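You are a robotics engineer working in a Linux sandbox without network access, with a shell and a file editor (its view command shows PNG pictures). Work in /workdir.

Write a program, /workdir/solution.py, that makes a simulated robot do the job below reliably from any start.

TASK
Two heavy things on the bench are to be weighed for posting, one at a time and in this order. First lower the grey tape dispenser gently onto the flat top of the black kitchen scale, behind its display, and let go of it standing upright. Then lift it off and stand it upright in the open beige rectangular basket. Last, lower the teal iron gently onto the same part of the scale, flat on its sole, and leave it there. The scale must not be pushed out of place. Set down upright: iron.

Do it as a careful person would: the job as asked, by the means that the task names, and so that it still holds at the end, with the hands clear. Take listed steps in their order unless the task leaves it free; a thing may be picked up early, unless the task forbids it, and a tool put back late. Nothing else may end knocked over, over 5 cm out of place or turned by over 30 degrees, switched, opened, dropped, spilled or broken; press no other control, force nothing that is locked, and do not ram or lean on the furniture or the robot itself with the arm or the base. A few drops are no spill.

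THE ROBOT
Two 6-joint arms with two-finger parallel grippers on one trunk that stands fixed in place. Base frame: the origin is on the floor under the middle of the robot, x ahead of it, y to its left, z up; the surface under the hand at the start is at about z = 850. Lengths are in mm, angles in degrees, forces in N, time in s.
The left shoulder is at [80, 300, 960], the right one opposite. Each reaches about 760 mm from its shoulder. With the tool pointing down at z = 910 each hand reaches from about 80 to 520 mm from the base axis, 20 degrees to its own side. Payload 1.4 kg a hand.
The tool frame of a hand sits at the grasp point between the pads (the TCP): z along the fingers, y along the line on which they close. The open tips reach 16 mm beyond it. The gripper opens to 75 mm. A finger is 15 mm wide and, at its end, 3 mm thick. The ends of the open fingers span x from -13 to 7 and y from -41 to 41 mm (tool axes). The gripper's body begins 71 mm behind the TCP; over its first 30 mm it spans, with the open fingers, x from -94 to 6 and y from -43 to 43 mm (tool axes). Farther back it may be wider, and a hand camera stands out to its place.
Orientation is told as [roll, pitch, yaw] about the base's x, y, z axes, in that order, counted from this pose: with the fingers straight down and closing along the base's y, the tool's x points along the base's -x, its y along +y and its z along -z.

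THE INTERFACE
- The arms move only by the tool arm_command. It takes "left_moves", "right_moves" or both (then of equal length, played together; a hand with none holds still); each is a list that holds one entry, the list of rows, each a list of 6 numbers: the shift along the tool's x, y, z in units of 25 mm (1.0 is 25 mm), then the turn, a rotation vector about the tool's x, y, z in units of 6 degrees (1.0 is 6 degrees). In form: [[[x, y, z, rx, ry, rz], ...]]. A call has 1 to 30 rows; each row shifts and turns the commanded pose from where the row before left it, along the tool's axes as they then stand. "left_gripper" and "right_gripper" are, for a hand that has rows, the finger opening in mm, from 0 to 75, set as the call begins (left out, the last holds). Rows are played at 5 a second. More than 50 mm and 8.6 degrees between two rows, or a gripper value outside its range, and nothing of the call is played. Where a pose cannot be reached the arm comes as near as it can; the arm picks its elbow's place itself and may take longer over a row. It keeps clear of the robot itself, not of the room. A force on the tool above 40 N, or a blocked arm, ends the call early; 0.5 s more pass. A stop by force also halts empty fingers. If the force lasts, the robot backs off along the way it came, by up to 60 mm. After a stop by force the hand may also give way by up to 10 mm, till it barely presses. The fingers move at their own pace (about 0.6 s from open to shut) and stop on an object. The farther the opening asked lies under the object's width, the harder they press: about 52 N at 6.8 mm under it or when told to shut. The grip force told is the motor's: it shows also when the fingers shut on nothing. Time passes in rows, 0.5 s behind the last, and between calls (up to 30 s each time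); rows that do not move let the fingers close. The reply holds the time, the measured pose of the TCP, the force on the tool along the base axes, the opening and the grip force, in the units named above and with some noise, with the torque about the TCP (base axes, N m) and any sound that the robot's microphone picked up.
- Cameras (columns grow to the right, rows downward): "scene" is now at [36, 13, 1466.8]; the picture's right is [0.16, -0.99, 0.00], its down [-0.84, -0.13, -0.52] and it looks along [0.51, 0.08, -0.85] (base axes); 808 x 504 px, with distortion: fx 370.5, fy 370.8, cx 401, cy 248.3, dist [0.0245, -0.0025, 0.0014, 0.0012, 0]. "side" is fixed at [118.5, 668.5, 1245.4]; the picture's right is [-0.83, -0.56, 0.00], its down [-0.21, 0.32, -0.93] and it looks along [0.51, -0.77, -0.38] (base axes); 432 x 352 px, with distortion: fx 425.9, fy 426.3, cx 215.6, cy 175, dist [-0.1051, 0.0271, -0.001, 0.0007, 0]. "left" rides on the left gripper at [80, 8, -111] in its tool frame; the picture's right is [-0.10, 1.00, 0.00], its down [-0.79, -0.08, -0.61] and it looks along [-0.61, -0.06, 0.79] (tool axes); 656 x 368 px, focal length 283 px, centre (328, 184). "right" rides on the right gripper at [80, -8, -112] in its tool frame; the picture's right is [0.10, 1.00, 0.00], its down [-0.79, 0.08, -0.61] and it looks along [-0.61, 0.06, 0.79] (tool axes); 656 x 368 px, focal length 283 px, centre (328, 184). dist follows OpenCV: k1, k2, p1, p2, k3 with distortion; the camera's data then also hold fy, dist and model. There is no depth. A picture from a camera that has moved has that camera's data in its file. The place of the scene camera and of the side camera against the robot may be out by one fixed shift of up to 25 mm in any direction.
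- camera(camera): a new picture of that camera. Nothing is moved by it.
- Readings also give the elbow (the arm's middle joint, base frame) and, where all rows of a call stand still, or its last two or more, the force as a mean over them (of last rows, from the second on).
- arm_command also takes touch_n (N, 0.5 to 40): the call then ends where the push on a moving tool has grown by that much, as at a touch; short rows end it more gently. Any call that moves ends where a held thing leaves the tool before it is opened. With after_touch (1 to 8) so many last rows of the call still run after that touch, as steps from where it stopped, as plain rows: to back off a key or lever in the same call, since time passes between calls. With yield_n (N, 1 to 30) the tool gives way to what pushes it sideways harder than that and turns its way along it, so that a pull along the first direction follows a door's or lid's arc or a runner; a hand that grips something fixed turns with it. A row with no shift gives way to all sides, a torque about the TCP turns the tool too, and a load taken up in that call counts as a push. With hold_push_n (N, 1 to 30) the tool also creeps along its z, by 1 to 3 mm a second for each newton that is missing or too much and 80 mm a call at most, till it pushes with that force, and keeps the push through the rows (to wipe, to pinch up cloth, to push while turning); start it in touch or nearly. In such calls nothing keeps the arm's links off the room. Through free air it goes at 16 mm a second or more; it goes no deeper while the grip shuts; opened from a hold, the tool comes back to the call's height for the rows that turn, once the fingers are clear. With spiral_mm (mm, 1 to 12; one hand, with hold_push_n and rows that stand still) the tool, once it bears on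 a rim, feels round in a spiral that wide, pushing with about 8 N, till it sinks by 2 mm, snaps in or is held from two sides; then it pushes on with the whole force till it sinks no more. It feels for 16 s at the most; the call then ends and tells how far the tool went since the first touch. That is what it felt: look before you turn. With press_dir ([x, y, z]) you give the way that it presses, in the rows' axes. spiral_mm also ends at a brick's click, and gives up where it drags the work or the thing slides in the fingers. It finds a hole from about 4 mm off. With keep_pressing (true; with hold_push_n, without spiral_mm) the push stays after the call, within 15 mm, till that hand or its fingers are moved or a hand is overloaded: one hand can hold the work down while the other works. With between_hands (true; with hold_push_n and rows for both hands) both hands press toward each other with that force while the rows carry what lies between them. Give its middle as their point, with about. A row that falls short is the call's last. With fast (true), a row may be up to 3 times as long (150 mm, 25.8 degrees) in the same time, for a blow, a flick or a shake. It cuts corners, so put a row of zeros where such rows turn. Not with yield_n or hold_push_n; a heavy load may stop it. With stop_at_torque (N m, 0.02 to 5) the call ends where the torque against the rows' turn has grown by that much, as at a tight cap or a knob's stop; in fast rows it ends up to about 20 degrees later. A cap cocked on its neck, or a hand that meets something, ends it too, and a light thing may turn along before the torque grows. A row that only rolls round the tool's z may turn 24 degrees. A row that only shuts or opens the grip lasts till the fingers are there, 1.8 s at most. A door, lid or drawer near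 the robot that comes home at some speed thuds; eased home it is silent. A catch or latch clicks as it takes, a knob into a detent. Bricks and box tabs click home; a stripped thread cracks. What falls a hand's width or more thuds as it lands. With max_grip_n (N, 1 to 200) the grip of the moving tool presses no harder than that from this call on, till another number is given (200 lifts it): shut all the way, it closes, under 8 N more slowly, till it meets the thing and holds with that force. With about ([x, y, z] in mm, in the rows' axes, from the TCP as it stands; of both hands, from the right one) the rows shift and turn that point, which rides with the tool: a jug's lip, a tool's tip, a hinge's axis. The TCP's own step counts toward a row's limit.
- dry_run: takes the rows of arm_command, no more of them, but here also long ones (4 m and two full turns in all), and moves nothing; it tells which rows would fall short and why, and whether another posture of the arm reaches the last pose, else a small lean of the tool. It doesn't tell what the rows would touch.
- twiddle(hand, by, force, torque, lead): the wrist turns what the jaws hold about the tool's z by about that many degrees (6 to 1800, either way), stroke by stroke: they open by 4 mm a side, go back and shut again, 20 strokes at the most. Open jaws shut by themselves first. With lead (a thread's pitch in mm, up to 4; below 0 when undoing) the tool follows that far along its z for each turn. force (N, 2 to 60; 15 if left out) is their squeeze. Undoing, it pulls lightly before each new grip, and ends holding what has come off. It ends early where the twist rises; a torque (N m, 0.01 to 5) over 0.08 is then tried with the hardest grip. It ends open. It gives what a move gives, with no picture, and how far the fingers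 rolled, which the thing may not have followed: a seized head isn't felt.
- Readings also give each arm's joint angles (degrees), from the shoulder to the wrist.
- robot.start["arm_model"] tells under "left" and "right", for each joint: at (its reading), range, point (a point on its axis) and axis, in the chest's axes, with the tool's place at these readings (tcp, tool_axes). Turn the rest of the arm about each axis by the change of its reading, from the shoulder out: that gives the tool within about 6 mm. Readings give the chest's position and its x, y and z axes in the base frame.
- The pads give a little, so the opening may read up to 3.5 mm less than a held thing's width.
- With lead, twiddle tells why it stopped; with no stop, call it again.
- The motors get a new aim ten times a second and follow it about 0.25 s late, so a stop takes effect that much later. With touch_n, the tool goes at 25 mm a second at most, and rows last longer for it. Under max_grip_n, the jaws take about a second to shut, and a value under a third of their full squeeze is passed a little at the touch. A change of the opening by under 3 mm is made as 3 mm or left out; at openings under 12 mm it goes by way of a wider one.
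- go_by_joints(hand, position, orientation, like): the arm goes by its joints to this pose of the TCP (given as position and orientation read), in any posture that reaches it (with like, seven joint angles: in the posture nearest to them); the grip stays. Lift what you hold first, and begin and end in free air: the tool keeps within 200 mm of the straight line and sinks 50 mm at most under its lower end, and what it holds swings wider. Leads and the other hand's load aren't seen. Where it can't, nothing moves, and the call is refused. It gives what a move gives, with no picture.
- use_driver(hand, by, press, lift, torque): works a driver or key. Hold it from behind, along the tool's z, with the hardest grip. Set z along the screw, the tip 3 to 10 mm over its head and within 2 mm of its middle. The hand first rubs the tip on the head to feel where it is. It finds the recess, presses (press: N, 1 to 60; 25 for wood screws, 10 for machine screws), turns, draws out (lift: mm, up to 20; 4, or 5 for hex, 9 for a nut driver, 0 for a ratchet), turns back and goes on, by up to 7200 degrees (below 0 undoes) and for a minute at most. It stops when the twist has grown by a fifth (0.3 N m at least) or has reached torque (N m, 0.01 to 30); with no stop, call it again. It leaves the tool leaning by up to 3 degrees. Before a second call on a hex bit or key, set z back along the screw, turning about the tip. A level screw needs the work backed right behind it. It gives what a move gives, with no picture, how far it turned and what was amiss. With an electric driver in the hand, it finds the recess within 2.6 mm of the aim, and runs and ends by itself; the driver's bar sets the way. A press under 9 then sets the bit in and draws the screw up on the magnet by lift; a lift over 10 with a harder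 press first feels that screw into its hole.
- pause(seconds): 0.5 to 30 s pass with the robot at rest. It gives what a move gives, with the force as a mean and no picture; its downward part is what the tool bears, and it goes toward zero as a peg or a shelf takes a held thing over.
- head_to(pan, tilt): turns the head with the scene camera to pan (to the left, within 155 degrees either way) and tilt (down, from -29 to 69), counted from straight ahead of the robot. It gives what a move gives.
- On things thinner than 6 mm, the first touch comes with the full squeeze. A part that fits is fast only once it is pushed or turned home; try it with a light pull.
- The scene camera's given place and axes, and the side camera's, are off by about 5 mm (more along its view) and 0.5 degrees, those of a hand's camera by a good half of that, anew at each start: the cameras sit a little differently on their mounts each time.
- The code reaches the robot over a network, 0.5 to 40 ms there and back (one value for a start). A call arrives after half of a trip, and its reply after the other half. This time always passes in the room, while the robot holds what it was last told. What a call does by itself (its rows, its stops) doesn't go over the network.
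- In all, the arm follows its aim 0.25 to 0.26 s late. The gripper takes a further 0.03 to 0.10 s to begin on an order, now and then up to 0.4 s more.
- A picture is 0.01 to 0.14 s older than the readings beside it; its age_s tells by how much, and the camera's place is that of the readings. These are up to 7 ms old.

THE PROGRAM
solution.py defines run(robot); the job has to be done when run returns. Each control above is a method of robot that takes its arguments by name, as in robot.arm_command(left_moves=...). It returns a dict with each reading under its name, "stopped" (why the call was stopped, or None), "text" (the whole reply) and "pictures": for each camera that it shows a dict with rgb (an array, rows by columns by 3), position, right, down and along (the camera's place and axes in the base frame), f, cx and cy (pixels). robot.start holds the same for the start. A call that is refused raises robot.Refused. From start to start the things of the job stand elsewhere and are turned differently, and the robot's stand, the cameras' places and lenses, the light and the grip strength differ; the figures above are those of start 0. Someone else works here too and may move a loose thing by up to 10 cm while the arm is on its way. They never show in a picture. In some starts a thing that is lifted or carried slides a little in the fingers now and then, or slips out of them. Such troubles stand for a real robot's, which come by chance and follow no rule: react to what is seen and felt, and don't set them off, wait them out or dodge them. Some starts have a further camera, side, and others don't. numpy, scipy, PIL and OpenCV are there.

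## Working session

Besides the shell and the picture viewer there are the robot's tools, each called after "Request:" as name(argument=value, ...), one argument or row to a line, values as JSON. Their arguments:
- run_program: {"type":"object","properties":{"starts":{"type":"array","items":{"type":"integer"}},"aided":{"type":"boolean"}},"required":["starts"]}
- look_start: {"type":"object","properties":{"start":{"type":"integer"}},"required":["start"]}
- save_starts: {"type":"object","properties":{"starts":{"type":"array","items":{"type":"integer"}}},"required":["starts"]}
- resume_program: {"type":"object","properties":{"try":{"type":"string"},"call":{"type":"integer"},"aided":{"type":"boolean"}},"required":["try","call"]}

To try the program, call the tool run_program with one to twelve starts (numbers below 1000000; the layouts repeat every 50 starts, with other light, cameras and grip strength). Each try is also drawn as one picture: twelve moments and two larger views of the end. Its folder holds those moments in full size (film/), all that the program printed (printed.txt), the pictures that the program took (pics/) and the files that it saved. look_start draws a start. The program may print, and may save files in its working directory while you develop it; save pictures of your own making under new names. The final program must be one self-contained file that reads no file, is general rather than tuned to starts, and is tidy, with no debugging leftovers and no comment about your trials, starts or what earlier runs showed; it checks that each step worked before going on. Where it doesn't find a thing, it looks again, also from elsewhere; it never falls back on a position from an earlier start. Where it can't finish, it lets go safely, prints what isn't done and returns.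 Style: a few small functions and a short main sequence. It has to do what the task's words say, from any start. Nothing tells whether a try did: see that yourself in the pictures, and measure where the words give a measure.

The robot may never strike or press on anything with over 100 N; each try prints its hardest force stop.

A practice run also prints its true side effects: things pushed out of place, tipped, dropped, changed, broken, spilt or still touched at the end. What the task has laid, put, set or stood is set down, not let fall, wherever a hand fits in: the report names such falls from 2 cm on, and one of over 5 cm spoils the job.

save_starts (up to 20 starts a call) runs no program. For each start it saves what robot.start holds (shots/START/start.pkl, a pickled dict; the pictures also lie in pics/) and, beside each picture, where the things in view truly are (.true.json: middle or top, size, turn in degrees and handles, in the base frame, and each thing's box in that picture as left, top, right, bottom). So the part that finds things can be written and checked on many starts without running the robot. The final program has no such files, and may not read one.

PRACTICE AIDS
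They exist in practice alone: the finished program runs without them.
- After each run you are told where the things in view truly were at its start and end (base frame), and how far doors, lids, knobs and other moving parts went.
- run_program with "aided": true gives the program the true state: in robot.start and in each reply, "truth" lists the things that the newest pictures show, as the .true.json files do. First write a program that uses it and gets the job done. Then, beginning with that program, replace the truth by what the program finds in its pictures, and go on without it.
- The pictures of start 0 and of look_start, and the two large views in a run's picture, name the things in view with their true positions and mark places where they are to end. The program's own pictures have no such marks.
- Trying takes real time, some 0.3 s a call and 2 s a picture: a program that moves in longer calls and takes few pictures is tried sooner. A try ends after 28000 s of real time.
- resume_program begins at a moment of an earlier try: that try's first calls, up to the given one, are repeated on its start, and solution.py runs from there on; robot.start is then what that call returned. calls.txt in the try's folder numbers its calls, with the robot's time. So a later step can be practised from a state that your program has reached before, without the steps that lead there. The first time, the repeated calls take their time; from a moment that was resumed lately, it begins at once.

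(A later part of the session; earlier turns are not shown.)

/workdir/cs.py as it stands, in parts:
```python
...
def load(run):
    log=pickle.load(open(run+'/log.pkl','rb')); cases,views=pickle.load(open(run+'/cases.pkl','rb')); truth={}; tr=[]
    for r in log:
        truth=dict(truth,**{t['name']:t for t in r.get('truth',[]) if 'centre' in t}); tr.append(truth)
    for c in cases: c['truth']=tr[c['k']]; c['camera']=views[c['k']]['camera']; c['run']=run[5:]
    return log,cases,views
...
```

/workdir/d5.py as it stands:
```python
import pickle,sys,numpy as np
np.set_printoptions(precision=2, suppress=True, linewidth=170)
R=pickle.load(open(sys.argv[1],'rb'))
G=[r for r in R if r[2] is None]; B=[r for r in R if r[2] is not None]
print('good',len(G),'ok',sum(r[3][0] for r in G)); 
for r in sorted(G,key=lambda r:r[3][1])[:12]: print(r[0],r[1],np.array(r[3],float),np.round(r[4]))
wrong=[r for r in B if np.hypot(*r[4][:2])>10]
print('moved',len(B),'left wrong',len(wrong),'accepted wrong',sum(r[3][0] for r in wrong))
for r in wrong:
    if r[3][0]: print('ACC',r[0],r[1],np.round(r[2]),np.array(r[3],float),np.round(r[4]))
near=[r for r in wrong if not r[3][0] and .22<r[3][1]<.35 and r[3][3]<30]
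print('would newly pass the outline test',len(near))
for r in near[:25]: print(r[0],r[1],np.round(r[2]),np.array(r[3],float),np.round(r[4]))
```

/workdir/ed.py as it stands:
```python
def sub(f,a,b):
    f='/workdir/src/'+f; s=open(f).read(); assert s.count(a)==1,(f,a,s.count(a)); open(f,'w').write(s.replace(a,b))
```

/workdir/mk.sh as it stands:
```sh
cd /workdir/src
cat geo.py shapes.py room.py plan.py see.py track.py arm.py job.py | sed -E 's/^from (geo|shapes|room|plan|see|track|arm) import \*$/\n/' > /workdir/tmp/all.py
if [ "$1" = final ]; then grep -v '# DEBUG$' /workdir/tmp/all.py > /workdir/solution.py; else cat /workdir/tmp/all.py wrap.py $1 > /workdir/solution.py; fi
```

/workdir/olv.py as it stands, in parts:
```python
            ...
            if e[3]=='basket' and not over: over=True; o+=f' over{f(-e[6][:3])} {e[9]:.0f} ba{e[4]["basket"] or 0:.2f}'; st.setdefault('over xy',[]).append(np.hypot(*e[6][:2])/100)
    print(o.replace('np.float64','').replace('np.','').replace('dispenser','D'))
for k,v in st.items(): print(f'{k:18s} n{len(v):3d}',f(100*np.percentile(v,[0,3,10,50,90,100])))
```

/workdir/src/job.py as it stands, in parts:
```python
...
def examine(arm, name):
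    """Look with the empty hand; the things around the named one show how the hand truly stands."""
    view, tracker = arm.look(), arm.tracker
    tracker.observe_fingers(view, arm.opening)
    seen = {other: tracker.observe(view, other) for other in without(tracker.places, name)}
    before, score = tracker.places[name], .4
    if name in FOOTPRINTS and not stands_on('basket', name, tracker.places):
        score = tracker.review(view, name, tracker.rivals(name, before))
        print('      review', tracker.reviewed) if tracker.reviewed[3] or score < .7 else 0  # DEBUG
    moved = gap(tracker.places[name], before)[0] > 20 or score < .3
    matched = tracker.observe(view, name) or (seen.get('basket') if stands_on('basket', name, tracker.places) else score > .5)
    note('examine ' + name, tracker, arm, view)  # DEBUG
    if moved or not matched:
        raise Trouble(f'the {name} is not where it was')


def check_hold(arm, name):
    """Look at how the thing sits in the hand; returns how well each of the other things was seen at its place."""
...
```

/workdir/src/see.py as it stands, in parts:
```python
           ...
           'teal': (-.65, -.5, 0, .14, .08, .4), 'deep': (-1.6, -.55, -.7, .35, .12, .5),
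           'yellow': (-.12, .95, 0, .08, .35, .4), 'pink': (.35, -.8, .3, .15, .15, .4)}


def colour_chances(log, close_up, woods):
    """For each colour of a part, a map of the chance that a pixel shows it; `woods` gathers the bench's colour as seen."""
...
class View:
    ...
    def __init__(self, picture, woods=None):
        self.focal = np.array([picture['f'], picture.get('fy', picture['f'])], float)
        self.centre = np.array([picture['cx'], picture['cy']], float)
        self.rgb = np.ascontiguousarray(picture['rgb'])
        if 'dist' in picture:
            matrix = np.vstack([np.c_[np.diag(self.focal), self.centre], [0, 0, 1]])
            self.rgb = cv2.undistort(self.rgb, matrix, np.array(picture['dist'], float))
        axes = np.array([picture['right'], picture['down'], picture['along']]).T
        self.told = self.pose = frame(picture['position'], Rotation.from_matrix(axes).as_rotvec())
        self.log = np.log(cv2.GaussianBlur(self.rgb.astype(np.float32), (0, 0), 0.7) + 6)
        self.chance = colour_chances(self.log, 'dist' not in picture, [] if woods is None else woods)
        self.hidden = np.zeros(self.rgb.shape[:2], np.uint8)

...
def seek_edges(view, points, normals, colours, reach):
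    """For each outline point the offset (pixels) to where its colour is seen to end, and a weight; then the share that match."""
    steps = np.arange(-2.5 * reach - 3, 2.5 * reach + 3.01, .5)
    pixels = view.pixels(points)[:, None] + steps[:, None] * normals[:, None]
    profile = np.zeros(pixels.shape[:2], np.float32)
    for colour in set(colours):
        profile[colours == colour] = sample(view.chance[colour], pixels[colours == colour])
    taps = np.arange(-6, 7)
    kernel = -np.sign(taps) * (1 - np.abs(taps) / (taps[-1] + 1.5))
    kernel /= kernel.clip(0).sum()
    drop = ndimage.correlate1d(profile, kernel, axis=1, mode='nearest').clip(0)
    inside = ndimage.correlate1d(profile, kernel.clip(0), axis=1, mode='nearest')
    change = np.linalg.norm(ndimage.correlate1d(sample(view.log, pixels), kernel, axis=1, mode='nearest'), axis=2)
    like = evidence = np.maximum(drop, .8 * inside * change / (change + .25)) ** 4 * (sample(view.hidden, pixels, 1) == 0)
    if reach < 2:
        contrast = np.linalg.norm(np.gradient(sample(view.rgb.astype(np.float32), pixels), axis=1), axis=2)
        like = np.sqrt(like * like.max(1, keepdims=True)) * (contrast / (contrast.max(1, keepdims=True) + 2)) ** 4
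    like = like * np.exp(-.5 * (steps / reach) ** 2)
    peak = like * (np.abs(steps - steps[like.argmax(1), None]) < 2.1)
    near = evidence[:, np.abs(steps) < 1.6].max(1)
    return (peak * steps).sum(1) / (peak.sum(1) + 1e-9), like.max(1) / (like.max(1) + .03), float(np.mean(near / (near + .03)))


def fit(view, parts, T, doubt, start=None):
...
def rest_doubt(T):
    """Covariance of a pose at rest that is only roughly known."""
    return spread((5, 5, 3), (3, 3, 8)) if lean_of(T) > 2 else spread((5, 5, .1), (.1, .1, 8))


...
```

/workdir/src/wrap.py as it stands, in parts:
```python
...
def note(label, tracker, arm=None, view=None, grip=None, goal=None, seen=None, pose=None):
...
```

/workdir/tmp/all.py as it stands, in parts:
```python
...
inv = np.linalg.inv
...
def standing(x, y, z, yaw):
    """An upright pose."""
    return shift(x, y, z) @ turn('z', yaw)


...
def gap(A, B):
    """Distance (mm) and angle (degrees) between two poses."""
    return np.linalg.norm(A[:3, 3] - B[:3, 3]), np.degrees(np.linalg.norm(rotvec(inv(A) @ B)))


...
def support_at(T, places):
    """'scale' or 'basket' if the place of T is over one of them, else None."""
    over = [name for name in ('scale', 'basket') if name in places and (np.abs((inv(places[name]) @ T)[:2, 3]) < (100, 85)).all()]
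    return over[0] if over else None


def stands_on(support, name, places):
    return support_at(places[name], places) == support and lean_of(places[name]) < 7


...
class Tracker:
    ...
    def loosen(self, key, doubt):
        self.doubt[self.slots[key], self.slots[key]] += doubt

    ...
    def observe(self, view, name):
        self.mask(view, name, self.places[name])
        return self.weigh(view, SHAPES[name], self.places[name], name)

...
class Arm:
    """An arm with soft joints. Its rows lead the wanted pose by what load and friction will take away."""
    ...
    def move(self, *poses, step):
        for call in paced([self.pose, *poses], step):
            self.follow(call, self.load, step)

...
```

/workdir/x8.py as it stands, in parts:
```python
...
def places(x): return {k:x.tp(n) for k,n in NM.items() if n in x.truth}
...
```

```bash
cd /workdir && cat > d6.py <<'E'
import pickle,glob,numpy as np
ds=[]
for f in sorted(glob.glob('tmp/ex_*.pkl')):
    for c in pickle.load(open(f,'rb')):
        d=np.hypot(*c['e0'][:2])
        if d>14: ds.append((c['name'][:2],int(d)))
print(sorted(ds))
E
python d6.py
cat > d7.py <<'E'
import re
from ed import sub
sub('see.py','''    near = evidence[:, np.abs(steps) < 1.6].max(1)
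    return (peak * steps).sum(1) / (peak.sum(1) + 1e-9), like.max(1) / (like.max(1) + .03), float(np.mean(near / (near + .03)))
''','''    near = evidence[:, np.abs(steps) < 1.6].max(1)
    matched = np.average(near / (near + .03), weights=1 + KNOB_WEIGHT * view.close_up * (colours == 'deep'))
    return (peak * steps).sum(1) / (peak.sum(1) + 1e-9), like.max(1) / (like.max(1) + .03), float(matched)
''')
sub('see.py','''        self.chance = colour_chances(self.log, 'dist' not in picture, [] if woods is None else woods)''','''        self.close_up = 'dist' not in picture
        self.chance = colour_chances(self.log, self.close_up, [] if woods is None else woods)''')
sub('see.py',''''pink': (.35, -.8, .3, .15, .15, .4)}
''',''''pink': (.35, -.8, .3, .15, .15, .4)}
KNOB_WEIGHT = 3  # extra weight, from near, of the iron's deep teal knobs: its glossy flanks take on the colours around them
''')
sub('job.py','''    moved = gap(tracker.places[name], before)[0] > 20 or score < .3
    matched = tracker.observe(view, name) or (seen.get('basket') if stands_on('basket', name, tracker.places) else score > .5)
''','''    matched = tracker.observe(view, name)
    if not matched and score > .5:
        tracker.loosen(name, 16 * rest_doubt(before))
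        matched = tracker.observe(view, name)
    moved = gap(tracker.places[name], before)[0] > 20 or score < .3
    matched = matched or stands_on('basket', name, tracker.places) and seen.get('basket')
''')
E
cp -r src old/src_ctx10b; python d7.py; python d3.py | grep -v survey | cut -c1-100 | sed 's/np.float64//g'; timeout 500 python d4.py tmp/d4b.pkl; python d5.py tmp/d4b.pkl | cut -c1-110
```

```text
      review ('iron', (0.46), (0.46), np.False_, array([0., 0.]))
130 True m 0.48 n 217 x 1.5 [-6.4 -7.6  1.5] [ 0.  -0.3  0.5] [ 621.2 -228.   850. ]
      review ('iron', (0.36), (0.37), np.False_, array([23.,  5.]))
133 True m 0.45 n 262 x 1.8 [ 1.1 -1.3 -3.1] [ 0.5 -0.1  0.4] [ 620.7 -229.7  850. ]
      review ('iron', (0.55), (0.55), np.False_, array([0., 0.]))
143 True m 0.55 n 222 x 0.3 [-1.7  0.2  1.3] [-0.2 -0.1  0.3] [ 620.  -228.6  850. ]
      review ('iron', (0.36), (0.39), np.False_, array([24.,  5.]))
146 True m 0.44 n 257 x 0.9 [-0.8 -0.9 -1.8] [0.3 0.  0.2] [ 619.1 -229.2  849.9]
      review ('iron', (0.54), (0.54), np.False_, array([0., 0.]))
156 True m 0.55 n 226 x 0.4 [-0.8  0.9  1.1] [-0.2 -0.1  0.3] [ 619.  -228.1  849.9]
      review ('iron', (0.37), (0.38), np.False_, array([20.,  4.]))
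159 True m 0.44 n 253 x 0.8 [ 0.7 -0.5 -2.2] [0.3 0.2 0. ] [ 619.2 -228.6  849.9]
      review ('iron', (0.55), (0.55), np.False_, array([0., 0.]))
169 True m 0.55 n 222 x 0.4 [-1.3  0.7  1.2] [-0.2 -0.1  0.3] [ 618.8 -227.8  849.9]
      review ('iron', (0.37), (0.37), np.False_, array([0., 0.]))
172 True m 0.45 n 260 x 0.7 [-1.1 -0.9 -1.3] [0.2 0.  0.2] [ 617.9 -228.2  849.9]
      review ('iron', (0.66), (0.66), np.False_, array([0., 0.]))
181 True m 0.62 n 239 x 0.5 [1.9 1.  0.7] [-0.2 -0.1  0.5] [ 619.6 -227.6  850. ]
      review ('iron', (0.52), (0.52), np.False_, array([0., 0.]))
183 True m 0.54 n 287 x 0.4 [-0.6 -1.  -1. ] [ 0.2  0.2 -0.1] [ 619.4 -227.9  850. ]
405
good 85 ok 80
041_start104 108 [  0.     0.   349.     0.    -0.06  -0.01] [69. 10.  0.  0.]
042_start114 117 [  0.     0.   346.     0.    -0.31  -0.26] [ 97. -34.   0.   5.]
041_start109 120 [  0.     0.04 294.     1.75  -0.31  -0.06] [-62. -20.   0.   4.]
042_start112 144 [  0.     0.11 372.     0.6    0.18   0.18] [-47.  52.   0.  -2.]
042_start113 103 [  1.     0.5  168.     1.83   0.68   0.68] [-2. -4.  0. -0.]
041_start102 108 [  1.     0.54 201.     2.01   0.83   0.83] [ 2. -5.  0.  0.]
042_start113 105 [  1.     0.55 247.     0.84   0.69   0.74] [-2. -3.  0. -1.]
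041_start106 113 [  1.     0.55 269.     1.1    0.53   0.53] [2. 0. 0. 0.]
040_start67 116 [  1.     0.57 306.     1.53   0.51   0.51] [ 4. -1.  0. -1.]
049_start166 124 [  1.     0.58 286.     0.26   0.77   0.77] [ 2. -0.  0. -1.]
049_start78 105 [  1.     0.59 232.     1.02   0.66   0.66] [ 1. -3.  0. -0.]
042_start116 182 [  1.     0.59 293.     1.12   0.8    0.8 ] [-2. -3.  0. -1.]
moved 320 left wrong 165 accepted wrong 15
ACC 041_start100 111 [37.  0. -0.] [  1.     0.87 327.     6.88   1.16   1.16] [26.  3.  0.]
ACC 041_start101 116 [23.  0. -0.] [  1.     0.54 178.     0.69   0.69   0.69] [21.  0.  0.]
ACC 041_start103 128 [-17.   0.   0.] [  1.     0.63 305.     2.23   0.93   0.93] [-15.   0.   0.]
ACC 041_start105 95 [25. -4.  5.] [  1.     0.67 245.     9.05   0.76   0.76] [21. -4.  4.]
ACC 041_start106 111 [  0. -17.   0.] [  1.     0.62 217.     5.65   0.58   0.58] [  1. -14.   0.]
ACC 041_start106 111 [-29.   0.  -0.] [  1.     0.51 223.     5.87   0.46   0.64] [-24.   2.   0.]
ACC 041_start107 112 [-12.  13.   0.] [  1.     0.79 282.    16.21   0.95   0.95] [-9.  9.  0.]
ACC 041_start107 112 [-26.   0.   0.] [  1.     0.79 281.    15.52   0.79   0.99] [-21.  -2.   0.]
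ACC 042_start115 149 [-26.   0.   0.] [  1.     0.63 251.     4.4    0.72   0.72] [-22.   1.   0.]
ACC 042_start117 111 [-28.   0.  -0.] [  1.     0.67 235.     3.66   0.72   0.72] [-23.   1.   0.]
ACC 042_start117 135 [25.  6. 10.] [  1.     0.46 220.     4.92   0.8    0.8 ] [18.  6. 10.]
ACC 044_start25 89 [ 30. -27.   5.] [  1.     0.39 293.    13.25   0.55   0.94] [ 29. -18.   5.]
ACC 049_start123 245 [-33.   0.  -0.] [  1.     0.43 182.     1.01   0.53   0.84] [-31.  -0.   0.]
ACC 049_start73 166 [24.  0.  0.] [  1.     0.53 182.     1.97   0.57   0.85] [24. -0.  0.]
ACC 049_start78 103 [-15. -47.   0.] [  1.     0.49 180.     7.54   0.76   0.76] [-15. -35.   0.]
would newly pass the outline test 12
040_start65 135 [ 30. -27.   5.] [  0.     0.24 230.     1.21   0.09   0.09] [ 32. -28.   5.]
040_start65 135 [ 2. 32. -7.] [  0.     0.34 203.     3.65   0.1    0.36] [ 4. 31.  7.]
041_start105 95 [ 96. -16.  -0.] [  0.     0.33 259.     6.6   -0.01   0.13] [ 95. -18.   0.]
041_start106 113 [-26. -11. -10.] [  0.     0.33 269.     1.37   0.25   0.41] [-25. -10.  10.]
042_start114 127 [-34. -30.   0.] [  0.     0.24 276.    12.67   0.01   0.09] [-30. -29.   0.]
042_start115 149 [ 6. 31. 11.] [  0.     0.23 245.     2.4   -0.12   0.08] [ 7. 31. 11.]
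042_start116 180 [-75.  28.  -2.] [  0.     0.26 187.     0.76   0.22   0.32] [-75.  30.   4.]
042_start117 111 [-16. -44.  -1.] [  0.     0.23 230.     8.42  -0.05   0.04] [-14. -44.   1.]
042_start117 111 [ 40. -27.  -0.] [  0.     0.23 239.     8.53   0.21   0.23] [ 42. -26.   0.]
042_start119 108 [-82.  22.   0.] [  0.     0.23 180.     0.16   0.08   0.29] [-81.  22.   0.]
049_start165 141 [-87.   5.  12.] [  0.     0.27 133.     0.83   0.12   0.43] [-86.   5.  13.]
049_start78 103 [41.  0. -0.] [  0.     0.24 153.     3.44   0.29   0.47] [41.  4.  0.]Traceback (most recent call last):
  File "/workdir/d6.py", line 4, in <module>
    for c in pickle.load(open(f,'rb')):
             ~~~~~~~~~~~^^^^^^^^^^^^^^
ModuleNotFoundError: No module named 'track'
```

```bash
cd /workdir && cat > d8.py <<'E'
# the looks at the dispenser and the basket: d8.py SRC OUT
import sys; sys.path.insert(0,sys.argv[1])
import job as J, copy, pickle, glob, numpy as np
from job import standing, inv, gap, support_at
from multiprocessing import Pool
J.note=J.print=lambda *a,**k:None
class Rob:
    def camera(s,camera): return s.cur
def trial(c,move):
    n=c['name']; t=copy.deepcopy(c['t']); a=J.Arm.__new__(J.Arm); a.robot=Rob(); a.robot.cur=c['reply']; a.side=c['side']; a.tracker=t; a.mount=c['mount']; a.opening=c['opening']; a.woods=list(c['woods'])
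    if move is not None: t.places[n]=t.places[n]@standing(*move[:2],0,move[2])
    t.reviewed=(0,0,0,0)
    try: J.examine(a,n); ok=True
    except J.Trouble: ok=False
    return ok,t.debug[1],t.debug[2],t.debug[4],t.reviewed[1],t.reviewed[2],t.places[n]
def go(f):
    out=[]; rng=np.random.default_rng(len(f)+sum(map(ord,f)))
    for c in pickle.load(open(f,'rb')):
        if c['name']=='iron': continue
        r=trial(c,None); out.append((c['run'],c['k'],None,r[:6],c['e0'],c['name'],r[6]))
        d=rng.uniform(15,60); ang=rng.uniform(0,6.3); mv=(d*np.cos(ang),d*np.sin(ang),rng.uniform(-15,15))
        if not r[0] or np.hypot(*c['e0'][:2])>12 or c['name']=='basket' or support_at(c['t'].places['dispenser'],c['t'].places): continue
        q=trial(c,mv); out.append((c['run'],c['k'],mv,q[:6],np.r_[(inv(r[6])@q[6])[:2,3],gap(r[6],q[6])[1]]))
    return out
if __name__=='__main__':
    with Pool(2) as P: R=sum(P.map(go,sorted(glob.glob('tmp/ex_*.pkl')),1),[])
    pickle.dump(R,open(sys.argv[2],'wb')); print(len(R))
E
timeout 280 python d8.py old/src_ctx10b tmp/d8a.pkl; timeout 290 python d8.py src tmp/d8b.pkl; PYTHONPATH=src python d6.py
```

```text
336
336Traceback (most recent call last):
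  File "/workdir/d6.py", line 4, in <module>
    for c in pickle.load(open(f,'rb')):
             ~~~~~~~~~~~^^^^^^^^^^^^^^
  File "/workdir/src/track.py", line 1, in <module>
    from see import *
  File "/workdir/src/see.py", line 1, in <module>
    from plan import *
  File "/workdir/src/plan.py", line 1, in <module>
    from room import *
  File "/workdir/src/room.py", line 1, in <module>
    from shapes import *
  File "/workdir/src/shapes.py", line 1, in <module>
    from geo import *
  File "/workdir/src/geo.py", line 7, in <module>
    import cv2
ModuleNotFoundError: No module named 'cv2'
```

```bash
cd /workdir && sed -i '1s/^/import sys; sys.path.insert(0,"src")\n/' d6.py && python d6.py; python - <<'E'
import pickle,numpy as np
np.set_printoptions(precision=2, suppress=True, linewidth=170)
A,B=(pickle.load(open(f'tmp/d8{x}.pkl','rb')) for x in 'ab')
for a,b in zip(A,B):
    if a[2] is None and (a[3][0]!=b[3][0] or np.abs(a[6]-b[6]).max()>.5): print(a[0],a[1],a[5],np.round(a[4]),np.array(a[3],float),np.array(b[3],float),(b[6]-a[6])[:3,3])
for R in A,B:
    G=[r for r in R if r[2] is None]; M=[r for r in R if r[2] is not None]; W=[r for r in M if np.hypot(*r[4][:2])>10 and r[3][0]]
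    print(len(G),sum(r[3][0] for r in G),'moved',len(M),'accepted wrong',len(W))
for r in W: print(r[0],r[1],np.round(r[2]),np.array(r[3],float),np.round(r[4]))
E
```

```text
[('di', 52), ('di', 55), ('di', 79), ('di', 84), ('di', 92), ('di', 95), ('ir', 55), ('ir', 65), ('ir', 69), ('ir', 70), ('ir', 102)]
243 237 moved 93 accepted wrong 26
243 237 moved 93 accepted wrong 7
041_start104 12 [-28.   1.   4.] [  1.     0.38 265.     0.86   0.54   0.93] [-27.   1.   4.]
041_start106 10 [-29.  11.  -4.] [  1.     0.41 273.     3.84   0.99   0.99] [-19.   1.   2.]
041_start106 12 [  0. -16.  14.] [  1.     0.37 326.     1.59   1.02   1.02] [  1. -14.  14.]
042_start103 22 [-28.   1.   4.] [  1.     0.38 236.     2.66   0.91   0.96] [-27.  -1.   2.]
042_start112 12 [-28.   1.   4.] [  1.     0.69 386.    14.94   0.9    1.11] [-26.   1.   3.]
042_start116 19 [26. -7. -0.] [  1.     0.51 298.     4.21   0.75   0.84] [18. -3.  0.]
049_start165 13 [36. -6. -5.] [  1.     0.36 387.     3.33   0.62   1.09] [34. -5.  5.]
```

```bash
cd /workdir && python - <<'E'
from ed import sub
sub('job.py','''    moved = gap(tracker.places[name], before)[0] > 20 or score < .3
    matched = matched or stands_on('basket', name, tracker.places) and seen.get('basket')
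    note('examine ' + name, tracker, arm, view)  # DEBUG
    if moved or not matched:
''','''    if stands_on('basket', name, tracker.places):
        matched = matched or seen.get('basket')
    note('examine ' + name, tracker, arm, view)  # DEBUG
    if not matched or score < .3 or gap(tracker.places[name], before)[0] > 20:
''')
sub('job.py','''    if not matched and score > .5:
''','''    if not matched and score > .5:  # it is in view, but farther off than expected
''')
sub('see.py','''KNOB_WEIGHT = 3  # extra weight, from near, of the iron's deep teal knobs: its glossy flanks take on the colours around them
''','''KNOB_WEIGHT = 4  # from near, the iron's deep teal knobs count for more than its glossy flanks, which mirror the bench
''')
sub('see.py',"weights=1 + KNOB_WEIGHT * view.close_up * (colours == 'deep'))","weights=np.where(view.close_up & (colours == 'deep'), KNOB_WEIGHT, 1))")
E
python d3.py | grep -v "survey\|review" | cut -c1-30; sh mk.sh final && diff old/final_055.py solution.py; awk 'length>130' solution.py | wc -l; md5sum solution.py; cp solution.py old/final_057.py; cp -r src old/src_ctx10c
```

```text
130 True m 0.48 n 217 x 1.5 [-
133 True m 0.45 n 262 x 1.8 [ 
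143 True m 0.55 n 222 x 0.3 [-
146 True m 0.44 n 257 x 0.9 [-
156 True m 0.55 n 226 x 0.4 [-
159 True m 0.44 n 253 x 0.8 [ 
169 True m 0.55 n 222 x 0.4 [-
172 True m 0.45 n 260 x 0.7 [-
181 True m 0.62 n 239 x 0.5 [1
183 True m 0.54 n 287 x 0.4 [-
516a517
> KNOB_WEIGHT = 4  # from near, the iron's deep teal knobs count for more than its glossy flanks, which mirror the bench
549c550,551
<         self.chance = colour_chances(self.log, 'dist' not in picture, [] if woods is None else woods)
---
>         self.close_up = 'dist' not in picture
>         self.chance = colour_chances(self.log, self.close_up, [] if woods is None else woods)
638c640,641
<     return (peak * steps).sum(1) / (peak.sum(1) + 1e-9), like.max(1) / (like.max(1) + .03), float(np.mean(near / (near + .03)))
---
>     matched = np.average(near / (near + .03), weights=np.where(view.close_up & (colours == 'deep'), KNOB_WEIGHT, 1))
>     return (peak * steps).sum(1) / (peak.sum(1) + 1e-9), like.max(1) / (like.max(1) + .03), float(matched)
1118,1120c1121,1127
<     moved = gap(tracker.places[name], before)[0] > 20 or score < .3
<     matched = tracker.observe(view, name) or (seen.get('basket') if stands_on('basket', name, tracker.places) else score > .5)
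<     if moved or not matched:
---
>     matched = tracker.observe(view, name)
>     if not matched and score > .5:  # it is in view, but farther off than expected
>         tracker.loosen(name, 16 * rest_doubt(before))
>         matched = tracker.observe(view, name)
>     if stands_on('basket', name, tracker.places):
>         matched = matched or seen.get('basket')
>     if not matched or score < .3 or gap(tracker.places[name], before)[0] > 20:
0
c49b6b307ca3a5dc4b7fad75147ee497  solution.py
```

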